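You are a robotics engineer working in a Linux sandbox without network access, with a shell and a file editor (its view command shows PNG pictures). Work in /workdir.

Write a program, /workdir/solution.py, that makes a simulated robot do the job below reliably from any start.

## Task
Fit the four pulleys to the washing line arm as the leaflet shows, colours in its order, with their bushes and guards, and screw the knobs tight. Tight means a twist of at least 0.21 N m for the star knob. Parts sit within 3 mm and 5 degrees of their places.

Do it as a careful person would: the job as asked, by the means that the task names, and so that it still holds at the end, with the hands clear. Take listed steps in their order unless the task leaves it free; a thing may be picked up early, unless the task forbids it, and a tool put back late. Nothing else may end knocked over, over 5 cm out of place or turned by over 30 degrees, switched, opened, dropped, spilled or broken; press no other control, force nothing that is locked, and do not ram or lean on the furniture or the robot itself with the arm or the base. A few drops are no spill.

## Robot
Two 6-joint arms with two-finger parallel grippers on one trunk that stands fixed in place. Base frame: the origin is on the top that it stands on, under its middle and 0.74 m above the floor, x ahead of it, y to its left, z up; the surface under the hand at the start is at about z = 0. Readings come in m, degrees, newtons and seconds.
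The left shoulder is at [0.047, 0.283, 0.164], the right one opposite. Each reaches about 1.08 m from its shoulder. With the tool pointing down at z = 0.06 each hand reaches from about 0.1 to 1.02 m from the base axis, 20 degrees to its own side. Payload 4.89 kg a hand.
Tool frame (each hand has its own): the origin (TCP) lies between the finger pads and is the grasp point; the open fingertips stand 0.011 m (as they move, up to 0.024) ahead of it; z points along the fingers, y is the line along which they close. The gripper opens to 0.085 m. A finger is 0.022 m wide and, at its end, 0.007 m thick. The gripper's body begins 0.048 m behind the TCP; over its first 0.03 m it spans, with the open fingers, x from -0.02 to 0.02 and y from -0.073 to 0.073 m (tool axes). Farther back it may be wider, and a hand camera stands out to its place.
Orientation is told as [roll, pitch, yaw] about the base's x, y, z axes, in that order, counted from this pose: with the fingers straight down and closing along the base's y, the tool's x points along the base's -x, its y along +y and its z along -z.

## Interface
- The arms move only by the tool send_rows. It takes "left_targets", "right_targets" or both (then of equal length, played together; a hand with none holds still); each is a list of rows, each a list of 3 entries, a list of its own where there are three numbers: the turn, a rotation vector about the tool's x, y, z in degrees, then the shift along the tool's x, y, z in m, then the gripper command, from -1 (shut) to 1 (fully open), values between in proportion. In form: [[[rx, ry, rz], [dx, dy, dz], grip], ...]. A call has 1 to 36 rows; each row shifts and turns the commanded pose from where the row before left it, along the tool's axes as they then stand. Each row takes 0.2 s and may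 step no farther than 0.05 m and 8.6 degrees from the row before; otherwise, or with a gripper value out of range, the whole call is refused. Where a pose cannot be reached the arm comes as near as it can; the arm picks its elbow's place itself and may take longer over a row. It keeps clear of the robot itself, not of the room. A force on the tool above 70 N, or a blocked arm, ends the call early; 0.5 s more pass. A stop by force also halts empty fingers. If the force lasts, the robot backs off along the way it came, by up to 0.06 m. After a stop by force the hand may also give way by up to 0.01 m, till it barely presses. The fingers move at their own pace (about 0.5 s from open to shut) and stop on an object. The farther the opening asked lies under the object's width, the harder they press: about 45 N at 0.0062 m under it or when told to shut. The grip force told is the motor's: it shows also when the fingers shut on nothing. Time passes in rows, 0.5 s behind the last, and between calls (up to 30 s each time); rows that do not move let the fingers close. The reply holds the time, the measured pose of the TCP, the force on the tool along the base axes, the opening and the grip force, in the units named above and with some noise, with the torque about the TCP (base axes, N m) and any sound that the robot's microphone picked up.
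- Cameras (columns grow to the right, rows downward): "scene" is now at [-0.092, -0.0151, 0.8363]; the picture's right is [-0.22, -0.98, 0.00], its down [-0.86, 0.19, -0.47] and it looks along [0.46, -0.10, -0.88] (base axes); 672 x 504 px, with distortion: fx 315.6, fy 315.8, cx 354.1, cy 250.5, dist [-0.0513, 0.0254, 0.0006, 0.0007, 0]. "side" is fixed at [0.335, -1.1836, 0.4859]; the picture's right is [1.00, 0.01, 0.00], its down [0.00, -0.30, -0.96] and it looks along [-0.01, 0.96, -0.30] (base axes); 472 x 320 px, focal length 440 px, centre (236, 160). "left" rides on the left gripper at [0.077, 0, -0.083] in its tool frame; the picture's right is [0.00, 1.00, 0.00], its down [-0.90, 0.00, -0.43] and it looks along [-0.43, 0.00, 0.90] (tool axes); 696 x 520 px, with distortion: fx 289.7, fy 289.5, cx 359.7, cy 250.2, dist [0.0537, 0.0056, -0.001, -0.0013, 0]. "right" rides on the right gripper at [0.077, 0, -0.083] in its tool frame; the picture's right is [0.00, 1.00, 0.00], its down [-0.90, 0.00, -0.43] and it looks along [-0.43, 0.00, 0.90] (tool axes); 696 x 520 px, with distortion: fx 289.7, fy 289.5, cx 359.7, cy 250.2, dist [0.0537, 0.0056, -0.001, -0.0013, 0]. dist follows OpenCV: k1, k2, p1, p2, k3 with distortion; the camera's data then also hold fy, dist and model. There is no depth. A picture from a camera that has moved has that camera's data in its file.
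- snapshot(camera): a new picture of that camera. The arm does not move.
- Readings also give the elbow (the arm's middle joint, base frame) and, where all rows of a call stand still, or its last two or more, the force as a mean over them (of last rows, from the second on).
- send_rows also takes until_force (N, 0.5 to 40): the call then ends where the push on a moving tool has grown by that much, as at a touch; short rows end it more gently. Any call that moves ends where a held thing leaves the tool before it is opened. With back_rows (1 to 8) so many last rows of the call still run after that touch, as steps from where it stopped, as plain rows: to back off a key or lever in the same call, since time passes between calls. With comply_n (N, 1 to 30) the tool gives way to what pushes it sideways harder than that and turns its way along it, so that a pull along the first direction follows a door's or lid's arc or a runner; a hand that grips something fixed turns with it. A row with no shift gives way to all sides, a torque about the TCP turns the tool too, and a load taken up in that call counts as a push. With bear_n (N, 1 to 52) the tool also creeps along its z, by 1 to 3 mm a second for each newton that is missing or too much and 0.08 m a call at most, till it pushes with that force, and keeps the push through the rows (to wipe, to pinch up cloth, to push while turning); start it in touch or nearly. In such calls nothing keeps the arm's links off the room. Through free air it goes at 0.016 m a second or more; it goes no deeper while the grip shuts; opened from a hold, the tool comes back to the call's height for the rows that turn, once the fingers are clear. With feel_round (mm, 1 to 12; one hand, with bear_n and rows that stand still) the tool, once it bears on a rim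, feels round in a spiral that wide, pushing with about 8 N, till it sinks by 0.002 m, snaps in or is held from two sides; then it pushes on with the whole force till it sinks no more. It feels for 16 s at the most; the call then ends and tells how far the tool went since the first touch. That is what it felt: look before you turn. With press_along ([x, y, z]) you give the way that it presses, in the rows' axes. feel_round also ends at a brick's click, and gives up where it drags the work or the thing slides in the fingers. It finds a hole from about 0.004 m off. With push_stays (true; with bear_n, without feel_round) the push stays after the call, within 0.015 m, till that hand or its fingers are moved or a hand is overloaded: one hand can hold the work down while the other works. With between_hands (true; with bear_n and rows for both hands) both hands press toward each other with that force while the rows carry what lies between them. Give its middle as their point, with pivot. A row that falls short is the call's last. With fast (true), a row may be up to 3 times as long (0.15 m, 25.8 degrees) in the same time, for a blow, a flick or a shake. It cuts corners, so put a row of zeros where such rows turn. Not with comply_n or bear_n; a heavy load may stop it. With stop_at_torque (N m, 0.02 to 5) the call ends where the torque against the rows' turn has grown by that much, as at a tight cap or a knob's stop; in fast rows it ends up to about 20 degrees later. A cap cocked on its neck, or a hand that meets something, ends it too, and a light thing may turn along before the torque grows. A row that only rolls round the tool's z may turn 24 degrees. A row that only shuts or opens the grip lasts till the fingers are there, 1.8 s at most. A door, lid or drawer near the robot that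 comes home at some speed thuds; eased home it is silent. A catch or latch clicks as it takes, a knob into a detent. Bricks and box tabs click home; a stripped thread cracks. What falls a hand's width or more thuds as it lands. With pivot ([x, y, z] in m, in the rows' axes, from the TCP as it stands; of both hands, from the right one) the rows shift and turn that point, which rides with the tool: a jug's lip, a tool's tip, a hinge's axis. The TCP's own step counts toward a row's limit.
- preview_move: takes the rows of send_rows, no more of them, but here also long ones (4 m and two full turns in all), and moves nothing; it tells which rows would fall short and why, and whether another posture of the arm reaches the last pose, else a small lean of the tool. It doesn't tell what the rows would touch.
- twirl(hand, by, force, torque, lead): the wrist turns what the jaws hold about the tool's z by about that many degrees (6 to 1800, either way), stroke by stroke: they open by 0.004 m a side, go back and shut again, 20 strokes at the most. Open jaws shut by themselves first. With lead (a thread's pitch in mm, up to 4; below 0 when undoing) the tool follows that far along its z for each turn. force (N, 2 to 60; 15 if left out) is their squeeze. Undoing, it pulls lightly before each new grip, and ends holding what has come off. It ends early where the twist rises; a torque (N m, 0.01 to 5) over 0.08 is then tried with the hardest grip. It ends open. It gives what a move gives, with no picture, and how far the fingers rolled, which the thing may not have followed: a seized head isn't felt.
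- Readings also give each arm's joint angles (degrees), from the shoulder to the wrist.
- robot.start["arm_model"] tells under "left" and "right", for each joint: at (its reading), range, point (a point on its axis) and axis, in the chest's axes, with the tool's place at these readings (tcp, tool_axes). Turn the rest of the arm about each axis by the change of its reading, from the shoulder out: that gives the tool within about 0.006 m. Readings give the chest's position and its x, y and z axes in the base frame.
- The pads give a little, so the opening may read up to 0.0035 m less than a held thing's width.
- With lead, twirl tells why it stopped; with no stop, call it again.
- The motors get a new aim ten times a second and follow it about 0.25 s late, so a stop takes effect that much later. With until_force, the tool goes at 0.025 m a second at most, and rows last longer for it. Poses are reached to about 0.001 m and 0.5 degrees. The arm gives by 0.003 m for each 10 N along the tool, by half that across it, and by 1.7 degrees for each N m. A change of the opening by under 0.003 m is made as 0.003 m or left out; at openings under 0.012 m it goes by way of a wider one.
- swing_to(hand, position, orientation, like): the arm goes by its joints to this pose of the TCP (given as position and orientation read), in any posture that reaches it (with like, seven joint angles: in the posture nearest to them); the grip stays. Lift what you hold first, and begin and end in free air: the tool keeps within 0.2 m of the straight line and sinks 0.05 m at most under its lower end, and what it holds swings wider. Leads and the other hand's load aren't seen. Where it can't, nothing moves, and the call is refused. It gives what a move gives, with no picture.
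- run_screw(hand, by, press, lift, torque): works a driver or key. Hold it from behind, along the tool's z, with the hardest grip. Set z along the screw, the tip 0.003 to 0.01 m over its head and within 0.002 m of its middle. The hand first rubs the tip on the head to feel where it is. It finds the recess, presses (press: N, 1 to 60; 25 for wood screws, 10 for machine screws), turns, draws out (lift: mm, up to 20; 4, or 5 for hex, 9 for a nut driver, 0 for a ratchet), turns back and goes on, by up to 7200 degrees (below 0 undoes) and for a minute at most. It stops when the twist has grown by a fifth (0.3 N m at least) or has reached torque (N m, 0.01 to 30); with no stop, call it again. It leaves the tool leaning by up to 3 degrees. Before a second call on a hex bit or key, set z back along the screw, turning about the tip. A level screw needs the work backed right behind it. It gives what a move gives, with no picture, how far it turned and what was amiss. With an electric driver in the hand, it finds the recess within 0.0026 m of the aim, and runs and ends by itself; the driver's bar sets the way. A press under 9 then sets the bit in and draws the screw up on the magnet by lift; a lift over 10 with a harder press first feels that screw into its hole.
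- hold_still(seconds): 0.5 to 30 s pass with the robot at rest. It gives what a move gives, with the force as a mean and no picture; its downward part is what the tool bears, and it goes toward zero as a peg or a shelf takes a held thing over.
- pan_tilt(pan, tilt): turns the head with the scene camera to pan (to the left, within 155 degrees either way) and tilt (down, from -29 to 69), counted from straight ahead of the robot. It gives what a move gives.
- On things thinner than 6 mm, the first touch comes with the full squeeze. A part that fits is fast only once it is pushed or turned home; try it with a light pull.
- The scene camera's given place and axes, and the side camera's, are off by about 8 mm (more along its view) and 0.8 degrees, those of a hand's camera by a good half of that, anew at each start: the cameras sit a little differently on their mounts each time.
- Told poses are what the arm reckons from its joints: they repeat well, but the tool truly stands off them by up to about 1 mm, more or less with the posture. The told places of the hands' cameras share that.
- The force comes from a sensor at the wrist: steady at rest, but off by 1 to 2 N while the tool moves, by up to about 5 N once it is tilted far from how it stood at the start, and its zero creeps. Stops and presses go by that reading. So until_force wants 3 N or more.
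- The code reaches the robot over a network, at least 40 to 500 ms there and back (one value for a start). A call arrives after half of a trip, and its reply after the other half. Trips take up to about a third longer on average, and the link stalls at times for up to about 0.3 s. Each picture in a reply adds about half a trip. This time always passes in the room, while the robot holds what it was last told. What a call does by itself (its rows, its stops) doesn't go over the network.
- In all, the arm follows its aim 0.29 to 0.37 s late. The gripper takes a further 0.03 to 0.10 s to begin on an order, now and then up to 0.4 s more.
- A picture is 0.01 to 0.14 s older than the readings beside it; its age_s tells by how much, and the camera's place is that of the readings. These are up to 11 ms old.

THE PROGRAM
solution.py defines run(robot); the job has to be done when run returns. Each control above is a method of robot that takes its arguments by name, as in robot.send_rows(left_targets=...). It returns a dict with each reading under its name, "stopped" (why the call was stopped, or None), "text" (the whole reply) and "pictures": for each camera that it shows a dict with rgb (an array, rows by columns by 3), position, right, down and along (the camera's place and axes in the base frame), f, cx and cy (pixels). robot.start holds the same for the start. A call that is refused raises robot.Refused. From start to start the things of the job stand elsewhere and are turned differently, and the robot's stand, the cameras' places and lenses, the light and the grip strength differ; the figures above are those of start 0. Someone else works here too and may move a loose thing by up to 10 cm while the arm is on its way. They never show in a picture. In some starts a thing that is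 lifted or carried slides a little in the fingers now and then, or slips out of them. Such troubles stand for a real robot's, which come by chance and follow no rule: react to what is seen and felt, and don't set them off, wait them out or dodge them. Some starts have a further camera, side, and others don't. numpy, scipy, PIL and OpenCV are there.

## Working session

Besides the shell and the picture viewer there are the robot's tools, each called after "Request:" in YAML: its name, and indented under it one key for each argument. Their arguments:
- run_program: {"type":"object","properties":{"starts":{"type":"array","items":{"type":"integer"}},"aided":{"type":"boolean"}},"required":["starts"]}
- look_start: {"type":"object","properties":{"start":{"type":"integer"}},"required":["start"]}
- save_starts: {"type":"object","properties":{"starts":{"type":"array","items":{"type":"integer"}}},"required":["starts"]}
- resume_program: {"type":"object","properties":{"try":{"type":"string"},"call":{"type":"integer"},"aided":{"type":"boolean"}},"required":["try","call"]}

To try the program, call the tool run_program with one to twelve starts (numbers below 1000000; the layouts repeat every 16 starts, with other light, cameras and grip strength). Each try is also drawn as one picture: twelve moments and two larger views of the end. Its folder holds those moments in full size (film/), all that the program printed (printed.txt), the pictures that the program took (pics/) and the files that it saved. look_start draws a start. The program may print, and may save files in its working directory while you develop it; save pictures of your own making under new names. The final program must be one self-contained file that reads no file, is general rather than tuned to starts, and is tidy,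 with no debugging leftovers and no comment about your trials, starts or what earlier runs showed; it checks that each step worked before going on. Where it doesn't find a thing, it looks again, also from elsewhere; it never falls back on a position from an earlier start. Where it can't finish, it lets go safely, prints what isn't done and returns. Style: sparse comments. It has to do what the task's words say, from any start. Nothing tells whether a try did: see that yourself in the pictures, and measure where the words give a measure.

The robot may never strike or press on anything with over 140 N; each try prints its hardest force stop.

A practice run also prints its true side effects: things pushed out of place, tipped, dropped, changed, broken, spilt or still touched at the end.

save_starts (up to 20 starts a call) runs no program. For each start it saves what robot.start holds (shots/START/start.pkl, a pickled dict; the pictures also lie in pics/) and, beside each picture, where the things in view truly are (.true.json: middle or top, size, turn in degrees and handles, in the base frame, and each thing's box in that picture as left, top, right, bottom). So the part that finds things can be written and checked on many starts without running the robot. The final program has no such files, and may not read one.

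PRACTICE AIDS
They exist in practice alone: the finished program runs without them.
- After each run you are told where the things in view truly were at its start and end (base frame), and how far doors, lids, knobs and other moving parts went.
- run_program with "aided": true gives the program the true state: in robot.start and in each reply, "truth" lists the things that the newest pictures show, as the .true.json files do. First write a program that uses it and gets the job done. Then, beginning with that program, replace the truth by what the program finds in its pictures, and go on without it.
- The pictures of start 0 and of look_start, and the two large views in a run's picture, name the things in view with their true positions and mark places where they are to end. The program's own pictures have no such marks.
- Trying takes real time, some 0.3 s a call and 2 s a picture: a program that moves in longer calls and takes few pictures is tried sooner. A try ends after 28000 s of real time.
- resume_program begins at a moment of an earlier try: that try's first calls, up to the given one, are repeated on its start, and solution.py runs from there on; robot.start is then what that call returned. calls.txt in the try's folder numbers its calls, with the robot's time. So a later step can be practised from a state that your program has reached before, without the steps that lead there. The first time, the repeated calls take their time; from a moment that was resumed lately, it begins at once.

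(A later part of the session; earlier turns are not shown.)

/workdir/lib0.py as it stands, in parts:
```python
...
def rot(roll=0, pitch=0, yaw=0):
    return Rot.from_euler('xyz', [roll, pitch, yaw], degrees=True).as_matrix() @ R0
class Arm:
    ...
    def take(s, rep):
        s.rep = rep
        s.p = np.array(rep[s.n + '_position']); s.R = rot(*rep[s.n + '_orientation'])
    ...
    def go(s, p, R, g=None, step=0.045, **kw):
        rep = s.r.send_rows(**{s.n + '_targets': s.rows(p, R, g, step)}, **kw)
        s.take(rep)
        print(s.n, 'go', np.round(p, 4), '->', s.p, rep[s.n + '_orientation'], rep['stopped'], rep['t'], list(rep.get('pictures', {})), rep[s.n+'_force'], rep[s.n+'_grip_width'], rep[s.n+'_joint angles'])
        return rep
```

View /workdir/runs/002_start0/film.png

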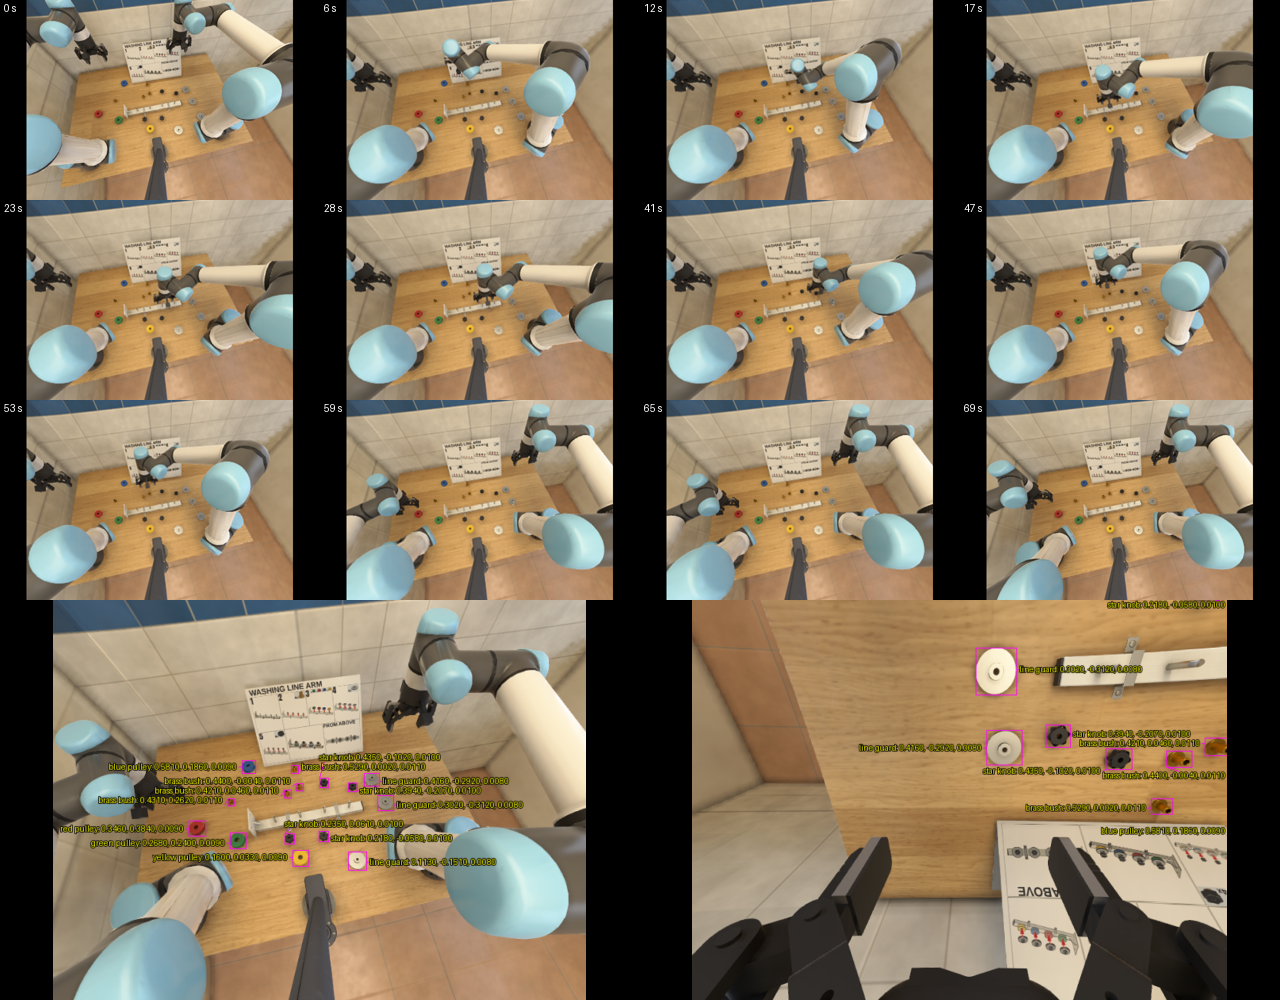

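```bash
cd /workdir; cat > mont.py <<'EOF'
import sys,cv2,numpy as np
def mont(ims,out,cols=2,scale=1.0,flip=False):
    ims=[cv2.imread(i) if isinstance(i,str) else i for i in ims]
    if flip: ims=[i[::-1,::-1] for i in ims]
    ims=[cv2.resize(i,None,fx=scale,fy=scale,interpolation=cv2.INTER_CUBIC if scale>1 else cv2.INTER_AREA) for i in ims]
    h=max(i.shape[0] for i in ims); w=max(i.shape[1] for i in ims)
    rows=(len(ims)+cols-1)//cols
    M=np.zeros((rows*h,cols*w,3),np.uint8)
    for k,i in enumerate(ims):
        if i.ndim==2: i=np.dstack([i]*3)
        M[k//cols*h:k//cols*h+i.shape[0],k%cols*w:k%cols*w+i.shape[1]]=i
    cv2.imwrite(out,M)
EOF
python3 -c "
from mont import *
p='runs/002_start0/pics/'
mont([p+f'{n:03d}_right.png' for n in (3,6,8,11)],'v/a.png',2,1.2,True)
mont([p+f'{n:03d}_right.png' for n in (16,18,20,23)],'v/b.png',2,1.0)
"
```

```text
(no output)
```

View /workdir/v/a.png

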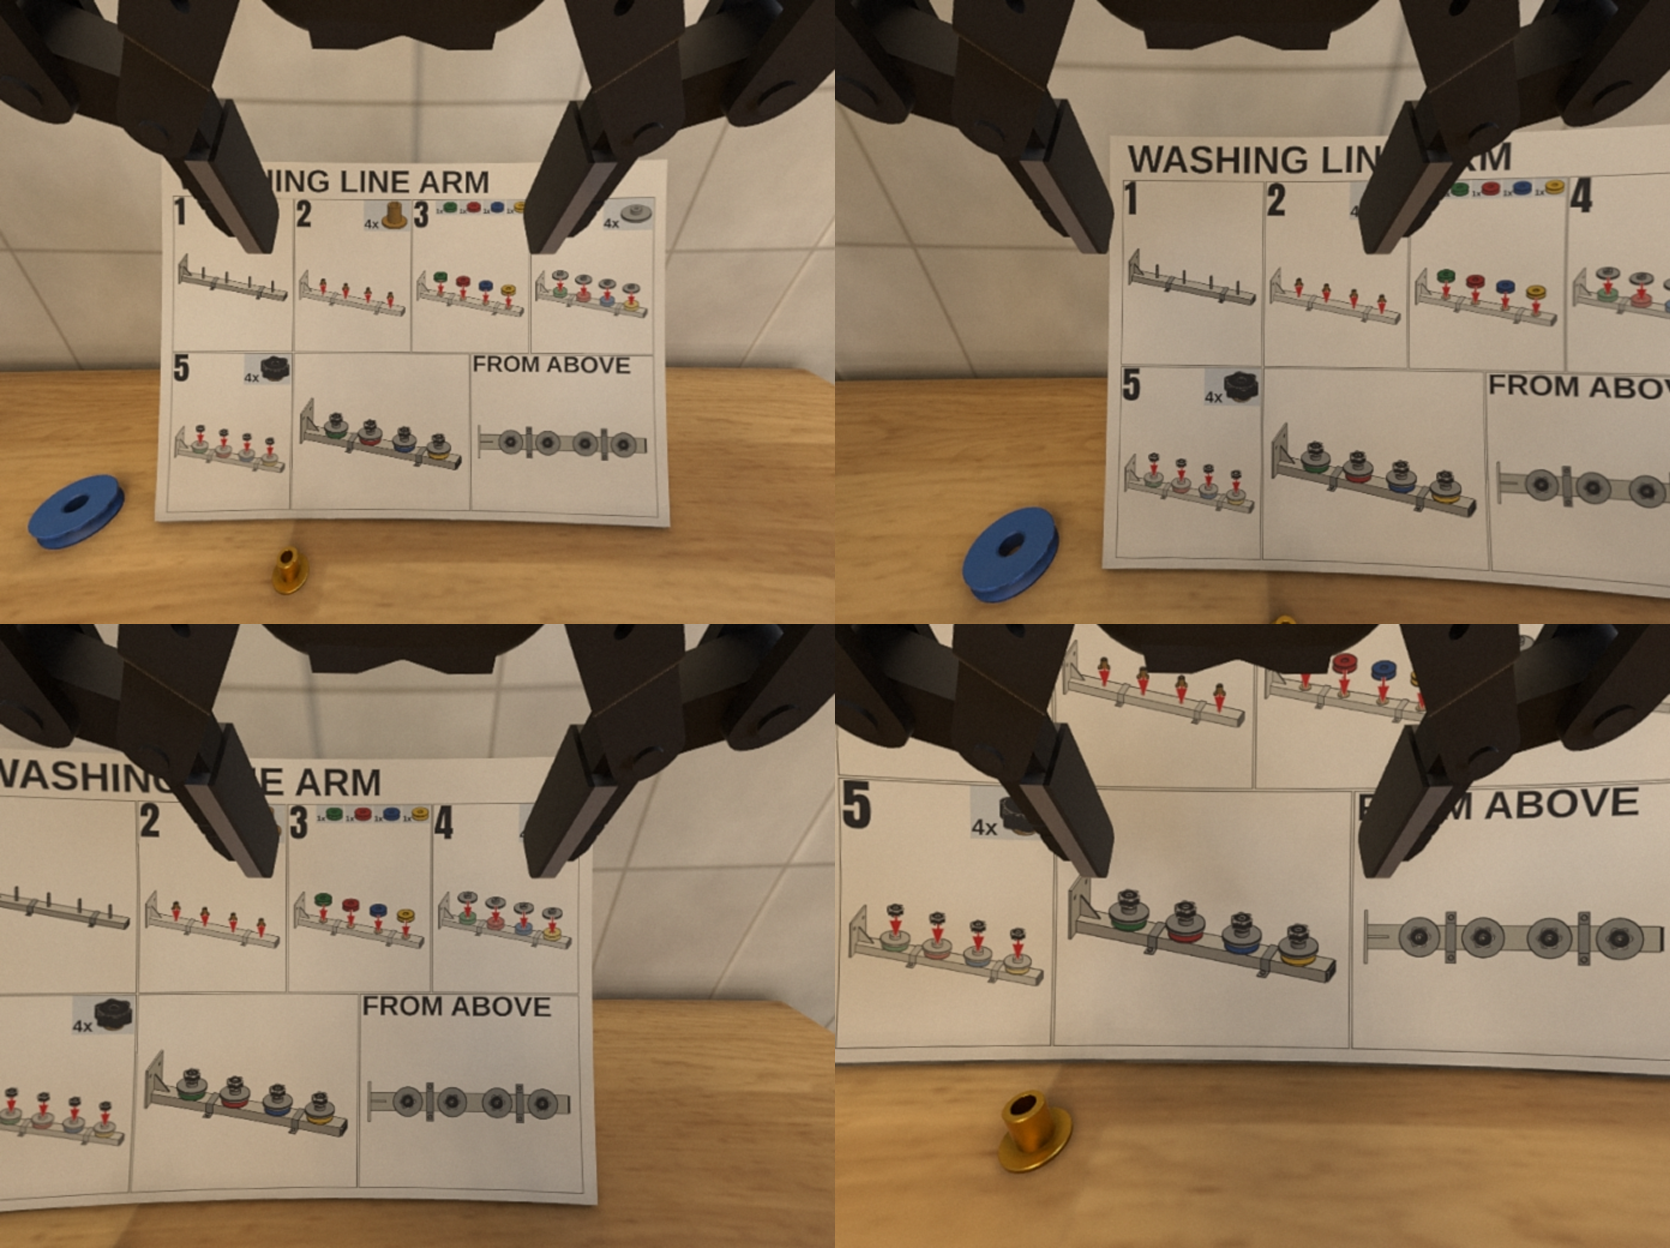

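View /workdir/v/b.png

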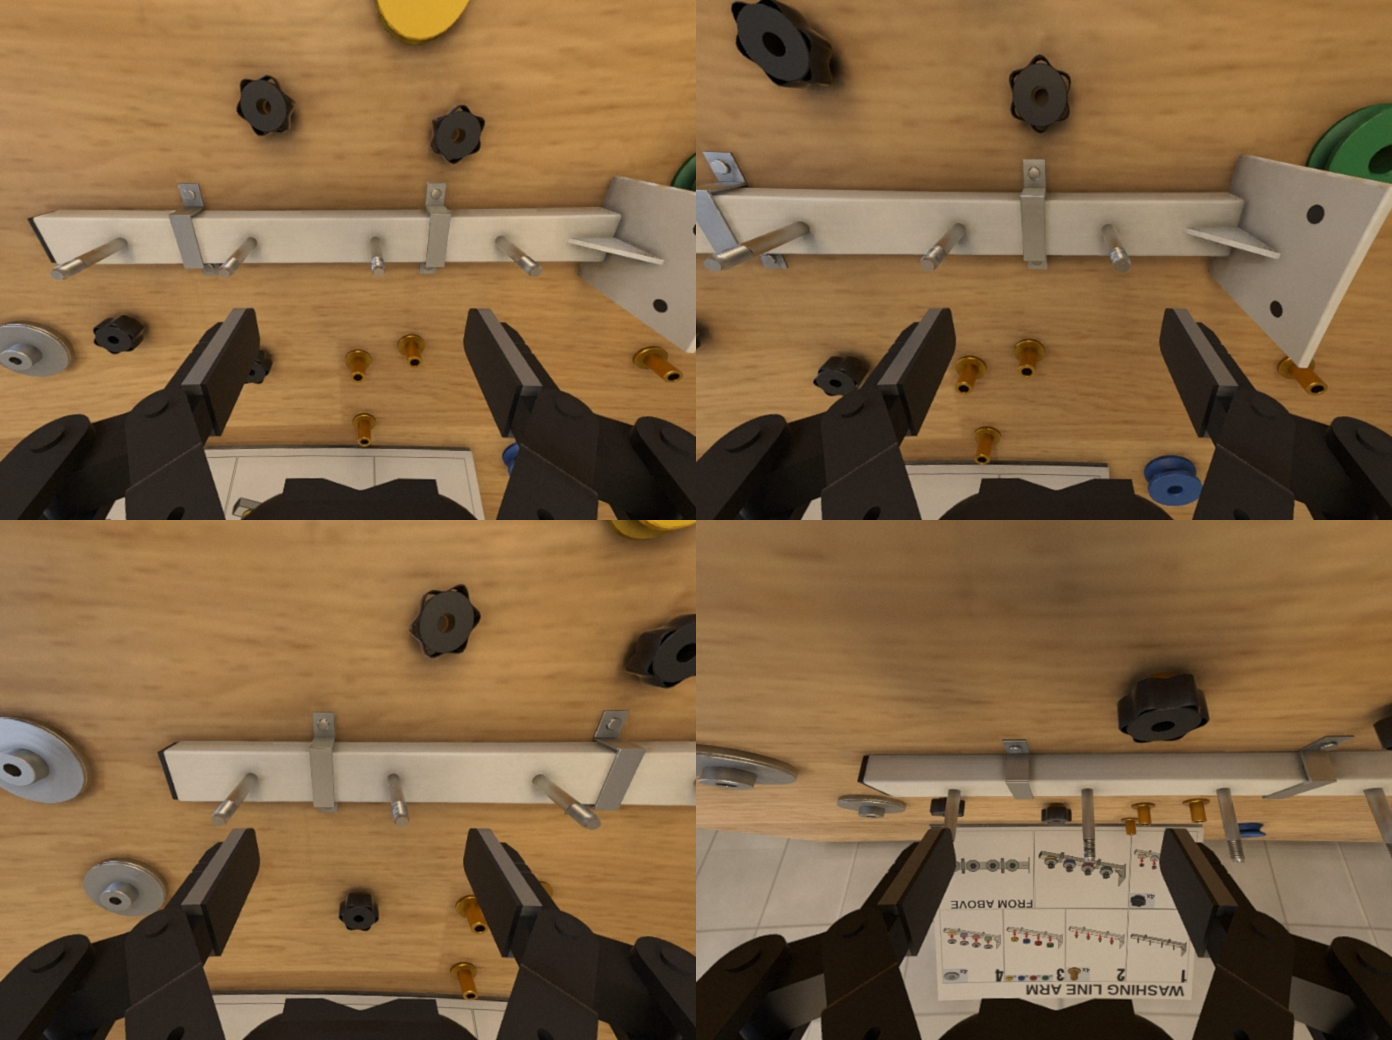

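```bash
cd /workdir; python3 -c "
from mont import *
p='runs/002_start0/pics/'
ims=[cv2.imread(p+f'{n:03d}_right.png') for n in (27,29,32,35,38,40,44,46,48)]+[cv2.imread(p+f'{n:03d}_left.png') for n in (53,56,58)]
mont([i[140:440,200:520] for i in ims],'v/a.png',3,1.3)
import pickle
P=pickle.load(open('runs/002_start0/pics.pkl','rb'))
print(P[5].keys())
names=set()
for r in P:
    for t in r['truth']:
        if t['name'] not in names: names.add(t['name']); print(t)
"
```

```text
dict_keys(['stopped', 'text', 'taken', 'truth', 'pictures'])
{'name': 'brass bush', 'centre': [0.431, 0.262, 0.011], 'size': [0.026, 0.026, 0.022], 'yaw': -167.0, 'tilt': 0, 'foot_top_z': [0.0, 0.022]}
{'name': 'green pulley', 'centre': [0.268, 0.24, 0.009], 'size': [0.052, 0.051, 0.017], 'yaw': 111.0, 'tilt': 0, 'foot_top_z': [0.0, 0.017]}
{'name': 'line guard', 'centre': [0.302, -0.312, 0.008], 'size': [0.059, 0.059, 0.016], 'yaw': -36.0, 'tilt': 0, 'foot_top_z': [0.0, 0.016]}
{'name': 'red pulley', 'centre': [0.346, 0.384, 0.009], 'size': [0.052, 0.051, 0.017], 'yaw': -63.0, 'tilt': 0, 'foot_top_z': [0.0, 0.017]}
{'name': 'blue pulley', 'centre': [0.581, 0.186, 0.009], 'size': [0.052, 0.051, 0.017], 'yaw': -157.0, 'tilt': 0, 'foot_top_z': [0.0, 0.017]}
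{'name': 'yellow pulley', 'centre': [0.16, 0.033, 0.009], 'size': [0.052, 0.051, 0.017], 'yaw': 97.0, 'tilt': 0, 'foot_top_z': [0.0, 0.017]}
{'name': 'star knob', 'centre': [0.394, -0.207, 0.01], 'size': [0.032, 0.032, 0.019], 'yaw': -78.0, 'tilt': 0, 'foot_top_z': [0.0, 0.019]}
```

View /workdir/v/a.png

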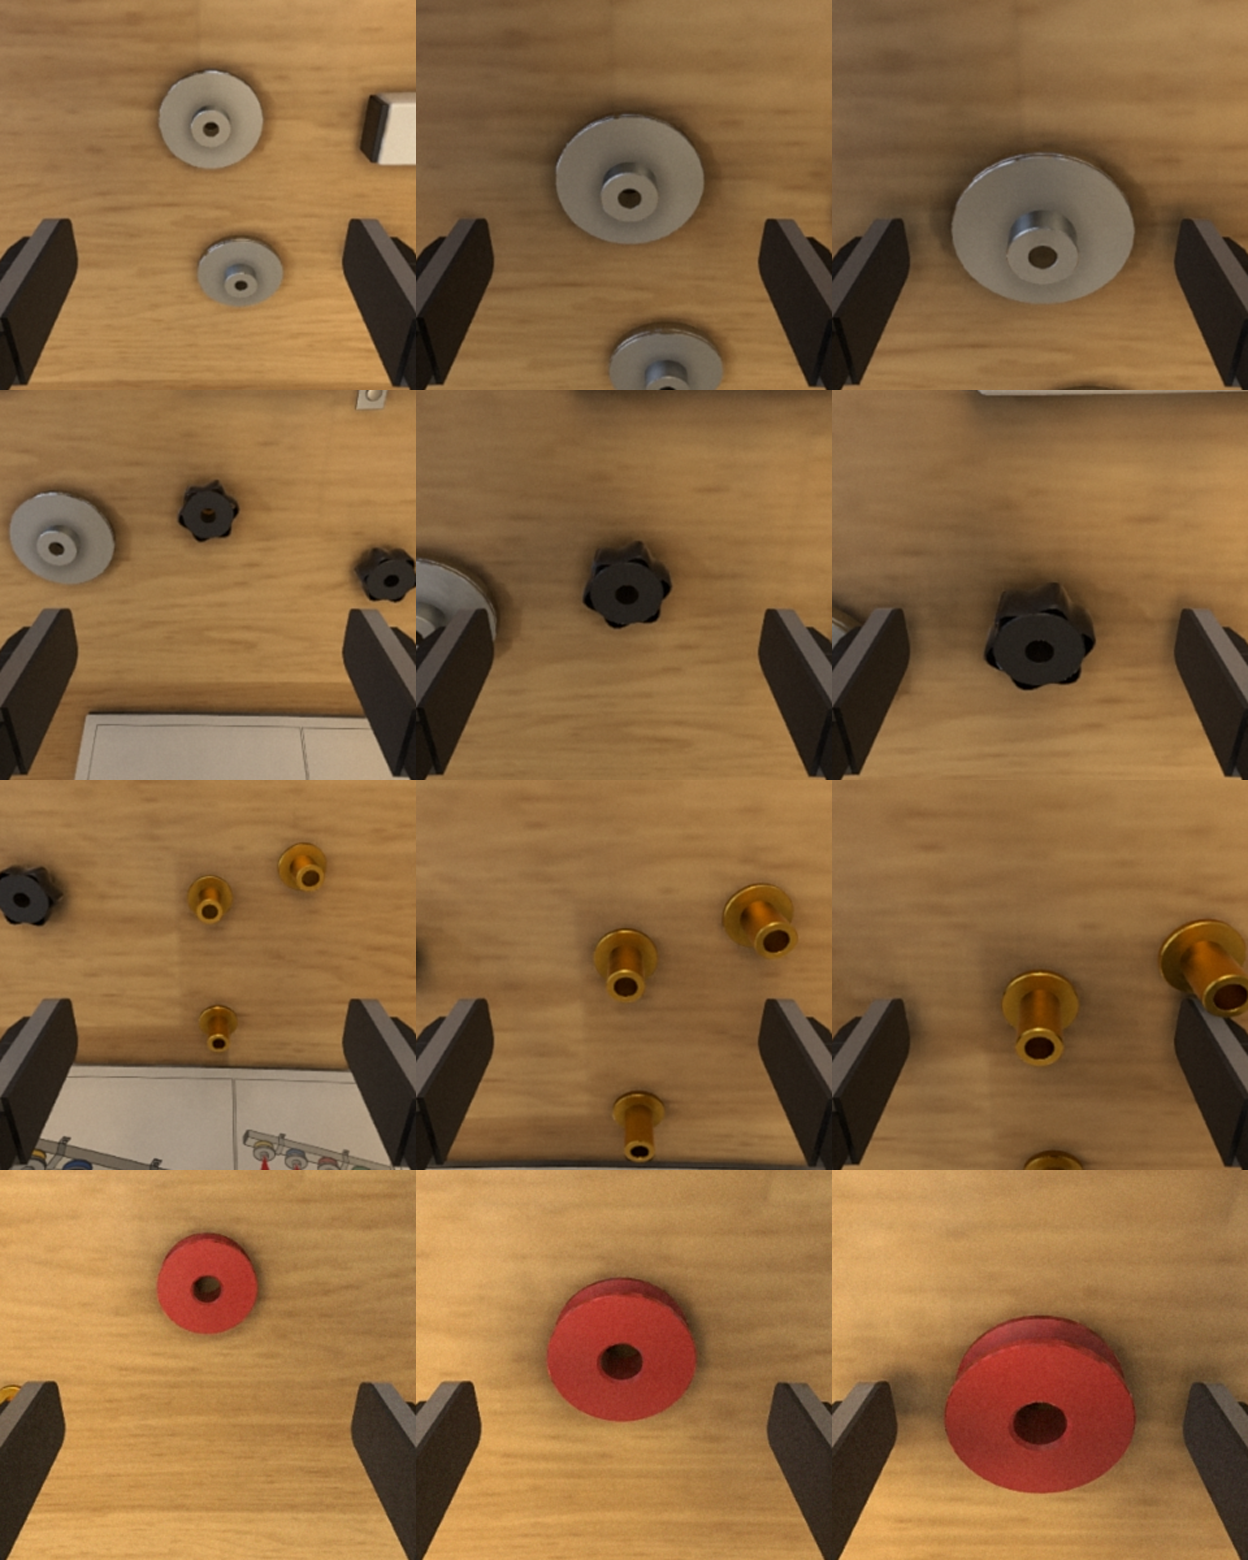

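```bash
cd /workdir; cat > geo0.py <<'EOF'
import numpy as np, cv2, pickle
from scipy.spatial.transform import Rotation as Rot
from scipy.optimize import least_squares
class Cam:
    def __init__(s, pic, fix=np.zeros(6)):
        s.pic = pic; s.rgb = pic['rgb']
        s.R0 = Rot.from_matrix(np.array([pic['right'], pic['down'], pic['along']]).T).as_matrix(); s.p0 = np.array(pic['position'])
        s.K = np.array([[pic['f'], 0, pic['cx']], [0, pic.get('fy', pic['f']), pic['cy']], [0, 0, 1]])
        s.d = np.array(pic.get('dist', np.zeros(5)), float); s.set(fix)
    def set(s, fix):
        s.R = s.R0 @ Rot.from_rotvec(fix[3:6]).as_matrix(); s.p = s.p0 + s.R0 @ fix[:3]; return s
    def proj(s, P):
        q = (np.asarray(P) - s.p) @ s.R
        z = np.maximum(q[..., 2], 1e-3); x = np.clip(q[..., 0] / z,-3,3); y = np.clip(q[..., 1] / z,-3,3)
        k1, k2, p1, p2, k3 = s.d; r2 = x * x + y * y; k = 1 + r2 * (k1 + r2 * (k2 + r2 * k3))
        return np.stack([(x * k + 2 * p1 * x * y + p2 * (r2 + 2 * x * x)) * s.K[0, 0] + s.K[0, 2], (y * k + p1 * (r2 + 2 * y * y) + 2 * p2 * x * y) * s.K[1, 1] + s.K[1, 2]], -1)
    def norm(s, uv):
        n = cv2.undistortPointsIter(np.asarray(uv, float).reshape(-1, 1, 2), s.K, s.d, None, None, (3, 30, 1e-9)).reshape(-1, 2)
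        return np.c_[n, np.ones(len(n))]
    def hit(s, uv, z):
        r = s.norm(uv) @ s.R.T
        return s.p + r * ((z - s.p[2]) / r[:, 2])[:, None]
    def ortho(s, x0, x1, y0, y1, z, res):
        X, Y = np.meshgrid(np.arange(x0, x1, res), np.arange(y0, y1, res), indexing='ij')
        uv = s.proj(np.dstack([X, Y, np.full_like(X, z)])).astype(np.float32)
        return cv2.remap(s.rgb, uv[..., 0], uv[..., 1], cv2.INTER_CUBIC), uv
EOF
cat > cal0.py <<'EOF'
from geo0 import *
from mont import mont
P = pickle.load(open('runs/002_start0/pics.pkl', 'rb'))
C = [Cam(r['pictures']['right']) for r in P if 'right' in r['pictures']]
def wood(rgb):
    h = cv2.cvtColor(cv2.GaussianBlur(rgb,(0,0),1), cv2.COLOR_RGB2HSV)
    return ((h[..., 0] > 10) & (h[..., 0] < 22) & (h[..., 1] > 100) & (h[..., 1] < 185) & (h[..., 2] > 80)).astype(np.uint8)
def match(a, b, res, search):
    box = (0.1, 0.55, -0.45, 0.3)
    A, ua = a.ortho(*box, 0, res); B, ub = b.ortho(*box, 0, res)
    def prep(I):
        g = np.log(cv2.cvtColor(I, cv2.COLOR_RGB2GRAY).astype(np.float32)+5)
        return cv2.GaussianBlur(g, (0, 0), 0.8) - cv2.GaussianBlur(g, (0, 0), 4)
    h = 20
    m = cv2.erode(wood(A) & wood(B), np.ones((2 * h + 13,) * 2, np.uint8), borderValue=0)
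    gA, gB = prep(A), prep(B); out = []
    for i in range(h + search, A.shape[0] - h - search - 1, 20):
        for j in range(h + search, A.shape[1] - h - search - 1, 20):
            if not m[i, j]: continue
            r = cv2.matchTemplate(gB[i-h-search:i+h+search+1, j-h-search:j+h+search+1], gA[i-h:i+h+1, j-h:j+h+1], cv2.TM_CCOEFF_NORMED)
            k, l = np.unravel_index(r.argmax(), r.shape)
            if r.max() < 0.6 or min(k, l) == 0 or max(k, l) == 2 * search: continue
            dk = 0.5 * (r[k-1, l] - r[k+1, l]) / (r[k-1, l] + r[k+1, l] - 2 * r[k, l]); dl = 0.5 * (r[k, l-1] - r[k, l+1]) / (r[k, l-1] + r[k, l+1] - 2 * r[k, l])
            out.append([*ua[i, j], *b.proj([box[0] + (i + k + dk - search) * res, box[2] + (j + l + dl - search) * res, 0])])
    return np.array(out).reshape(-1, 4)
fix = np.zeros(7)
for it in range(2):
    M = []
    for i, j in [(4,5),(5,6),(5,7),(7,8),(4,9),(9,10),(9,12),(12,13),(12,7),(12,15),(15,16),(15,5),(3,15),(0,15),(5,8)]:
        m = match(C[i], C[j], 0.0008, 14 if it == 0 else 4)
        if len(m): M.append((i, j, C[i].norm(m[:, :2]), C[j].norm(m[:, 2:])))
    def res(f, split=False):
        o = []
        for c in C: c.set(f)
        for i, j, a, b in M:
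            ra = a @ C[i].R.T; rb = b @ C[j].R.T
            pa = C[i].p + ra * ((f[6] - C[i].p[2]) / ra[:, 2])[:, None]; pb = C[j].p + rb * ((f[6] - C[j].p[2]) / rb[:, 2])[:, None]
            o.append((pa - pb)[:, :2] * 1000)
        return o if split else np.concatenate(o).ravel()
    fix = least_squares(res, fix, loss='cauchy', f_scale=1 if it==0 else 0.3, x_scale=0.005).x
    print(np.round(fix[:3] * 1000, 2), np.round(np.degrees(fix[3:6]), 2), fix[6] * 1000)
for (i, j, a, b), o in zip(M, res(fix, True)): print(i, j, len(a), np.round(np.median(o, 0), 2), np.round(np.median(abs(o-np.median(o,0)), 0), 2))
np.save('fix0.npy', fix)
EOF
time python3 cal0.py
```

```text
[-7.84 -2.06 -1.6 ] [ 0.06 -0.5  -0.05] -0.1665405943696342
[-7.33 -2.32 -1.56] [ 0.05 -0.51 -0.06] -0.2693930553770317
4 5 142 [-0.09 -0.17] [0.05 0.17]
5 6 48 [-0.08 -0.01] [0.05 0.14]
5 7 68 [0.08 0.03] [0.05 0.15]
7 8 31 [-0.03  0.15] [0.07 0.23]
4 9 121 [-0.07 -0.06] [0.05 0.18]
9 10 70 [ 0.32 -0.18] [0.05 0.13]
9 12 67 [ 0.26 -0.18] [0.09 0.3 ]
12 13 62 [-0.3   0.23] [0.09 0.25]
12 7 54 [-0.1  -0.04] [0.04 0.15]
12 15 80 [-0.31 -0.14] [0.04 0.21]
15 16 67 [0.16 0.08] [0.03 0.12]
15 5 56 [0.14 0.06] [0.04 0.19]
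3 15 5 [ 0.3  -0.33] [0.02 0.21]
5 8 26 [0.04 0.19] [0.09 0.18]
real	0m3.796s
user	0m3.612s
sys	0m0.762s
```

```bash
cd /workdir; cat > m0.py <<'EOF'
from geo0 import *
from mont import mont
P = pickle.load(open('runs/002_start0/pics.pkl', 'rb'))
fix = np.load('fix0.npy')
C = [Cam(r['pictures']['right'], fix) for r in P if 'right' in r['pictures']]
def tri(obs):
    r = least_squares(lambda p: np.concatenate([C[i].proj(p) - uv for i, uv in obs]), [0.3, 0, 0.03]); return np.round(r.x*1000, 1), np.round(r.fun, 1)
print('tip1', tri([(5, (533, 269)), (6, (1121-696, 262))]))
print('tip2', tri([(5, (377, 268)), (6, (929-696, 262)), (7, (591, 821-520)), (8, (1237-696, 858-520))]))
print('tip3', tri([(5, (223, 270)), (6, (714-696, 263)), (7, (401, 817-520))]))
print('tip4', tri([(5, (58, 272)), (7, (219, 817-520))]))
print('base2', tri([(5, (377, 243)), (6, (958-696, 230)), (7, (540, 781-520))]))
print('bar corner', tri([(5, (620, 214)), (6, (1243-696, 200))]))
print('bar corner2', tri([(5, (605, 262)), (6, (1217-696, 258))]))
print('plate top', tri([(5, (690, 352)), (6, (1306-696, 366))]))
print('plate hole', tri([(5, (660, 306)), (6, (1276-696, 309))]))
print('plate foot', tri([(5, (612, 177)), (6, (1241-696, 155))]))
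print('gusset', tri([(5, (570, 241)), (6, (1188-696, 232))]), tri([(5, (662, 260)), (6, (1279-696, 255))]))
print('end', tri([(5, (33, 218)), (7, (163, 751-520))]), tri([(5, (54, 262)), (7, (178, 799-520))]))
ims=[]
def o(c,x,y,z,h=0.035,res=0.000175):
    I,_=c.ortho(x-h,x+h,y-h,y+h,z,res); I=np.ascontiguousarray(I[:,:,::-1]); I=np.clip((I/255.)**0.75*255,0,255).astype(np.uint8)
    for k in np.arange(0,2*h,0.005):
        cv2.line(I,(int(k/res),0),(int(k/res),8),(0,0,255)); cv2.line(I,(0,int(k/res)),(8,int(k/res)),(0,0,255))
    return I
ims=[o(C[11],0.302,-0.312,0.016),o(C[14],0.394,-0.207,0.019),o(C[17],0.44,-0.004,0.022),o(Cam(P[-2]['pictures']['left']),0.346,0.384,0.017),o(C[7],0.30,-0.09,0.065)]
im=C[8].rgb[:,:,::-1]
ims.append(cv2.resize(im[140:360,350:570],(400,400),interpolation=cv2.INTER_CUBIC))
mont(ims,'v/a.png',3)
EOF
python3 m0.py
```

```text
tip1 (array([303.7,  92.6,  63.3]), array([ 0. , -0.4, -0. ,  0.3]))
tip2 (array([303.8,   2.9,  63.4]), array([ 1. ,  1.4, -0.4, -0.4, -1.6, -0.4,  1.7,  0.6]))
tip3 (array([303.5, -87.3,  64.5]), array([ 0.6,  0.6, -0.1, -1.8, -0.5,  1.5]))
tip4 (array([ 303. , -176.4,   64.7]), array([ 0.1, -0.4, -0.1,  0.3]))
base2 (array([304.7,   3.5,  21.3]), array([-1.3, -0.6,  0.6,  0.1,  0.4,  0.4]))
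bar corner (array([286.7, 168. ,  18.3]), array([-0.1,  0.4,  0.1, -0.3]))
bar corner2 (array([309. , 145.6,  46.5]), array([-0.1,  1.2,  0.1, -1. ]))
plate top (array([348. , 177.3,  79.7]), array([ 0. ,  0.2, -0. , -0.1]))
plate hole (array([328.7, 169.5,  63.4]), array([-0. , -0.1,  0. ,  0.1]))
plate foot (array([266.3, 174.9,  -7.4]), array([ 0.2, -0.8, -0.2,  0.6]))
gusset (array([305.4, 140.6,  20.3]), array([-0. ,  0.4,  0. , -0.3])) (array([304.3, 170.4,  52.6]), array([-0.1,  0.8,  0.1, -0.6]))
end (array([ 287.6, -227.5,   17.4]), array([ 0. , -0.2, -0. ,  0.2])) (array([ 318.8, -224.4,   21.9]), array([ 0. , -0.1, -0. ,  0.1]))
```

View /workdir/v/a.png

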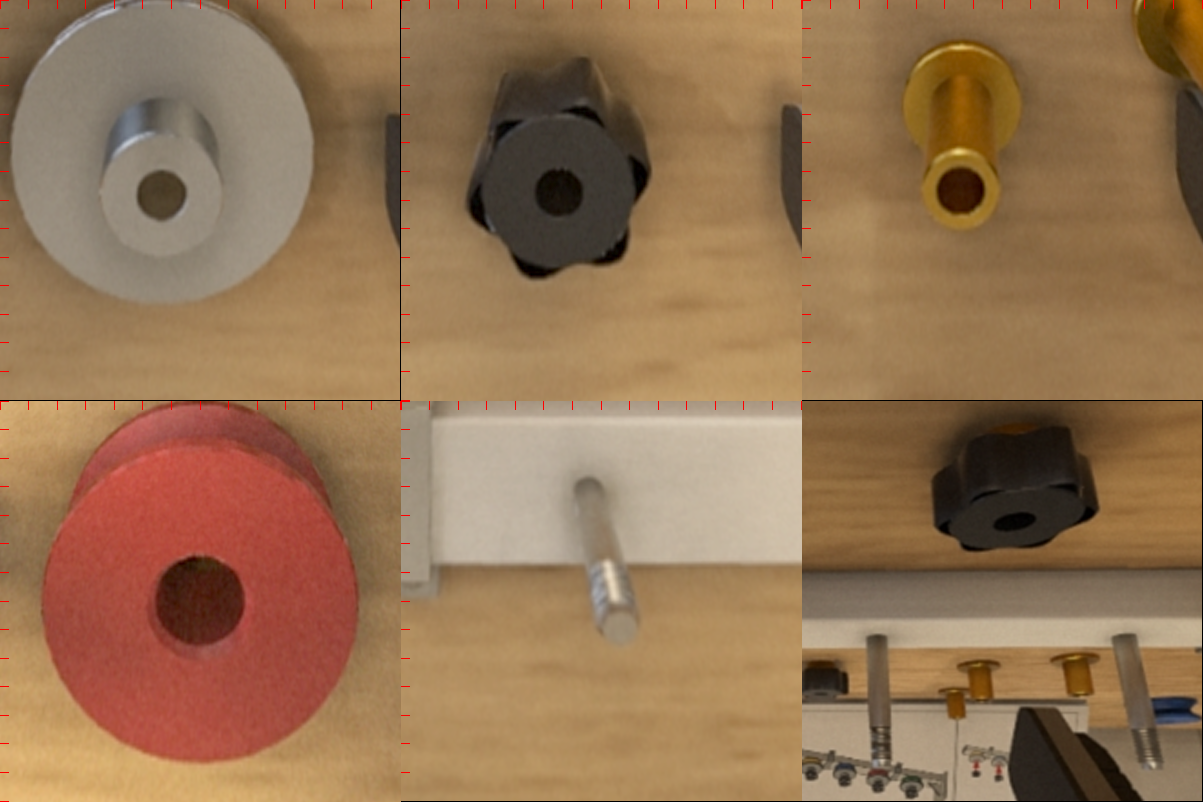

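```bash
cd /workdir
cat lib0.py > solution.py; cat >> solution.py <<'EOF'
import sys
def run(robot):
    sys.stdout = open('log.txt', 'w')
    L = Arm(robot, 'left'); R = Arm(robot, 'right')
    pics = []
    def snap(c):
        rep = robot.snapshot(camera=c); rep['pose'] = (R.p, R.R); pics.append(rep); return rep
    def show(tag, rep):
        R.take(rep); print(tag, rep['t'], rep['right_position'], rep['right_orientation'], rep['right_joint angles'], rep['right_grip_width'], rep['right_force'])
    Z = [[0,0,0],[0,0,0],1]
    L.go([0.4, 0.45, 0.3], rot())
    R.go([0.33, -0.09, 0.12], rot())
    for i in range(3): show('zero', robot.send_rows(right_targets=[Z]))
    show('hold', robot.hold_still(seconds=2))
    for i in range(5): show('x+.3', robot.send_rows(right_targets=[[[0,0,0],[-0.0003,0,0],1]]))
    for i in range(5): show('x-.3', robot.send_rows(right_targets=[[[0,0,0],[0.0003,0,0],1]]))
    for i in range(4): show('y+.3', robot.send_rows(right_targets=[[[0,0,0],[0,0.0003,0],1]]))
    for i in range(3): show('z-5', robot.send_rows(right_targets=[[[0,0,0],[0,0,0.005],1]]))
    for i in range(3): show('z+5', robot.send_rows(right_targets=[[[0,0,0],[0,0,-0.005],1]]))
    for i in range(2):
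        show('far', robot.send_rows(right_targets=[[[0,0,0],[-0.03,-0.03,0],1]]*4))
        show('back', robot.send_rows(right_targets=[[[0,0,0],[0.03,0.03,0],1]]*4))
    for p, o in [([0.33,-0.09,0.13],(0,0,0)), ([0.33,-0.09,0.13],(0,0,60)), ([0.33,-0.09,0.13],(0,0,120)), ([0.33,-0.09,0.13],(0,0,0)), ([0.33,-0.09,0.13],(0,0,-60)),([0.33,-0.09,0.13],(0,0,-120)), ([0.33,-0.09,0.22],(0,0,0)), ([0.33,-0.09,0.13],(0,25,0)), ([0.29,-0.09,0.11],(0,-20,0)), ([0.33,-0.12,0.12],(20,0,0)), ([0.33,-0.06,0.12],(-20,0,0)), ([0.303,-0.087,0.09],(0,0,0)), ([0.38,-0.087,0.09],(0,0,0))]:
        R.go(p, rot(*o)); snap('right')
    R.go([0.3,-0.2,0.15], rot())
    for tgt in ([0.13,-0.54,0.02],[0.17,-0.36,0.02],[0.04,-0.26,0.02],[0.06,-0.07,0.02],[0.3,0.3,0.02]):
        d = R.R.T @ (np.array(tgt) - R.p)
        print(tgt, robot.preview_move(right_targets=[[[0,0,0],(d/2).tolist(),1]]*2))
    print(R.rep)
    pickle.dump(pics, open('pics.pkl', 'wb')); sys.stdout.flush()
EOF
```

```text
(no output)
```

Request:
run_program:
  starts: [0]
  aided: true

```text
start 0: the program ran to its end; ended at 89 s after 62 calls; force stops 0; side effects: none; picture: runs/003_start0/film.png
truly, at the start (base frame, m): brass bush middle [0.431, 0.262, 0.011], turned -167.0 degrees; green pulley middle [0.268, 0.24, 0.009], turned 111.0 degrees; line guard middle [0.302, -0.312, 0.008], turned -36.0 degrees; brass bush middle [0.44, -0.004, 0.011], turned -180.0 degrees; red pulley middle [0.346, 0.384, 0.009], turned -63.0 degrees; line guard middle [0.113, -0.151, 0.008], turned -170.0 degrees; brass bush middle [0.529, 0.002, 0.011], turned 157.0 degrees; blue pulley middle [0.581, 0.186, 0.009], turned -157.0 degrees; line guard middle [0.416, -0.292, 0.008], turned -105.0 degrees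; brass bush middle [0.421, 0.046, 0.011], turned 30.0 degrees; yellow pulley middle [0.16, 0.033, 0.009], turned 97.0 degrees; line guard middle [0.173, -0.333, 0.008], turned -98.0 degrees; star knob middle [0.394, -0.207, 0.01], turned -78.0 degrees; star knob middle [0.235, 0.061, 0.01], turned 119.0 degrees; star knob middle [0.435, -0.102, 0.01], turned 147.0 degrees; star knob middle [0.218, -0.058, 0.01], turned 99.0 degrees
truly, at the end (base frame, m): brass bush middle [0.431, 0.262, 0.011], turned -167.0 degrees; green pulley middle [0.268, 0.24, 0.009], turned 111.0 degrees; line guard middle [0.302, -0.312, 0.008], turned -36.0 degrees; brass bush middle [0.44, -0.004, 0.011], turned -180.0 degrees; red pulley middle [0.346, 0.384, 0.009], turned -63.0 degrees; line guard middle [0.113, -0.151, 0.008], turned -170.0 degrees; brass bush middle [0.529, 0.002, 0.011], turned 157.0 degrees; blue pulley middle [0.581, 0.186, 0.009], turned -157.0 degrees; line guard middle [0.416, -0.292, 0.008], turned -105.0 degrees; brass bush middle [0.421, 0.046, 0.011], turned 30.0 degrees; yellow pulley middle [0.16, 0.033, 0.009], turned 97.0 degrees; line guard middle [0.173, -0.333, 0.008], turned -98.0 degrees; star knob middle [0.394, -0.207, 0.01], turned -78.0 degrees; star knob middle [0.235, 0.061, 0.01], turned 119.0 degrees; star knob middle [0.435, -0.102, 0.01], turned 147.0 degrees; star knob middle [0.218, -0.058, 0.01], turned 99.0 degrees
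```

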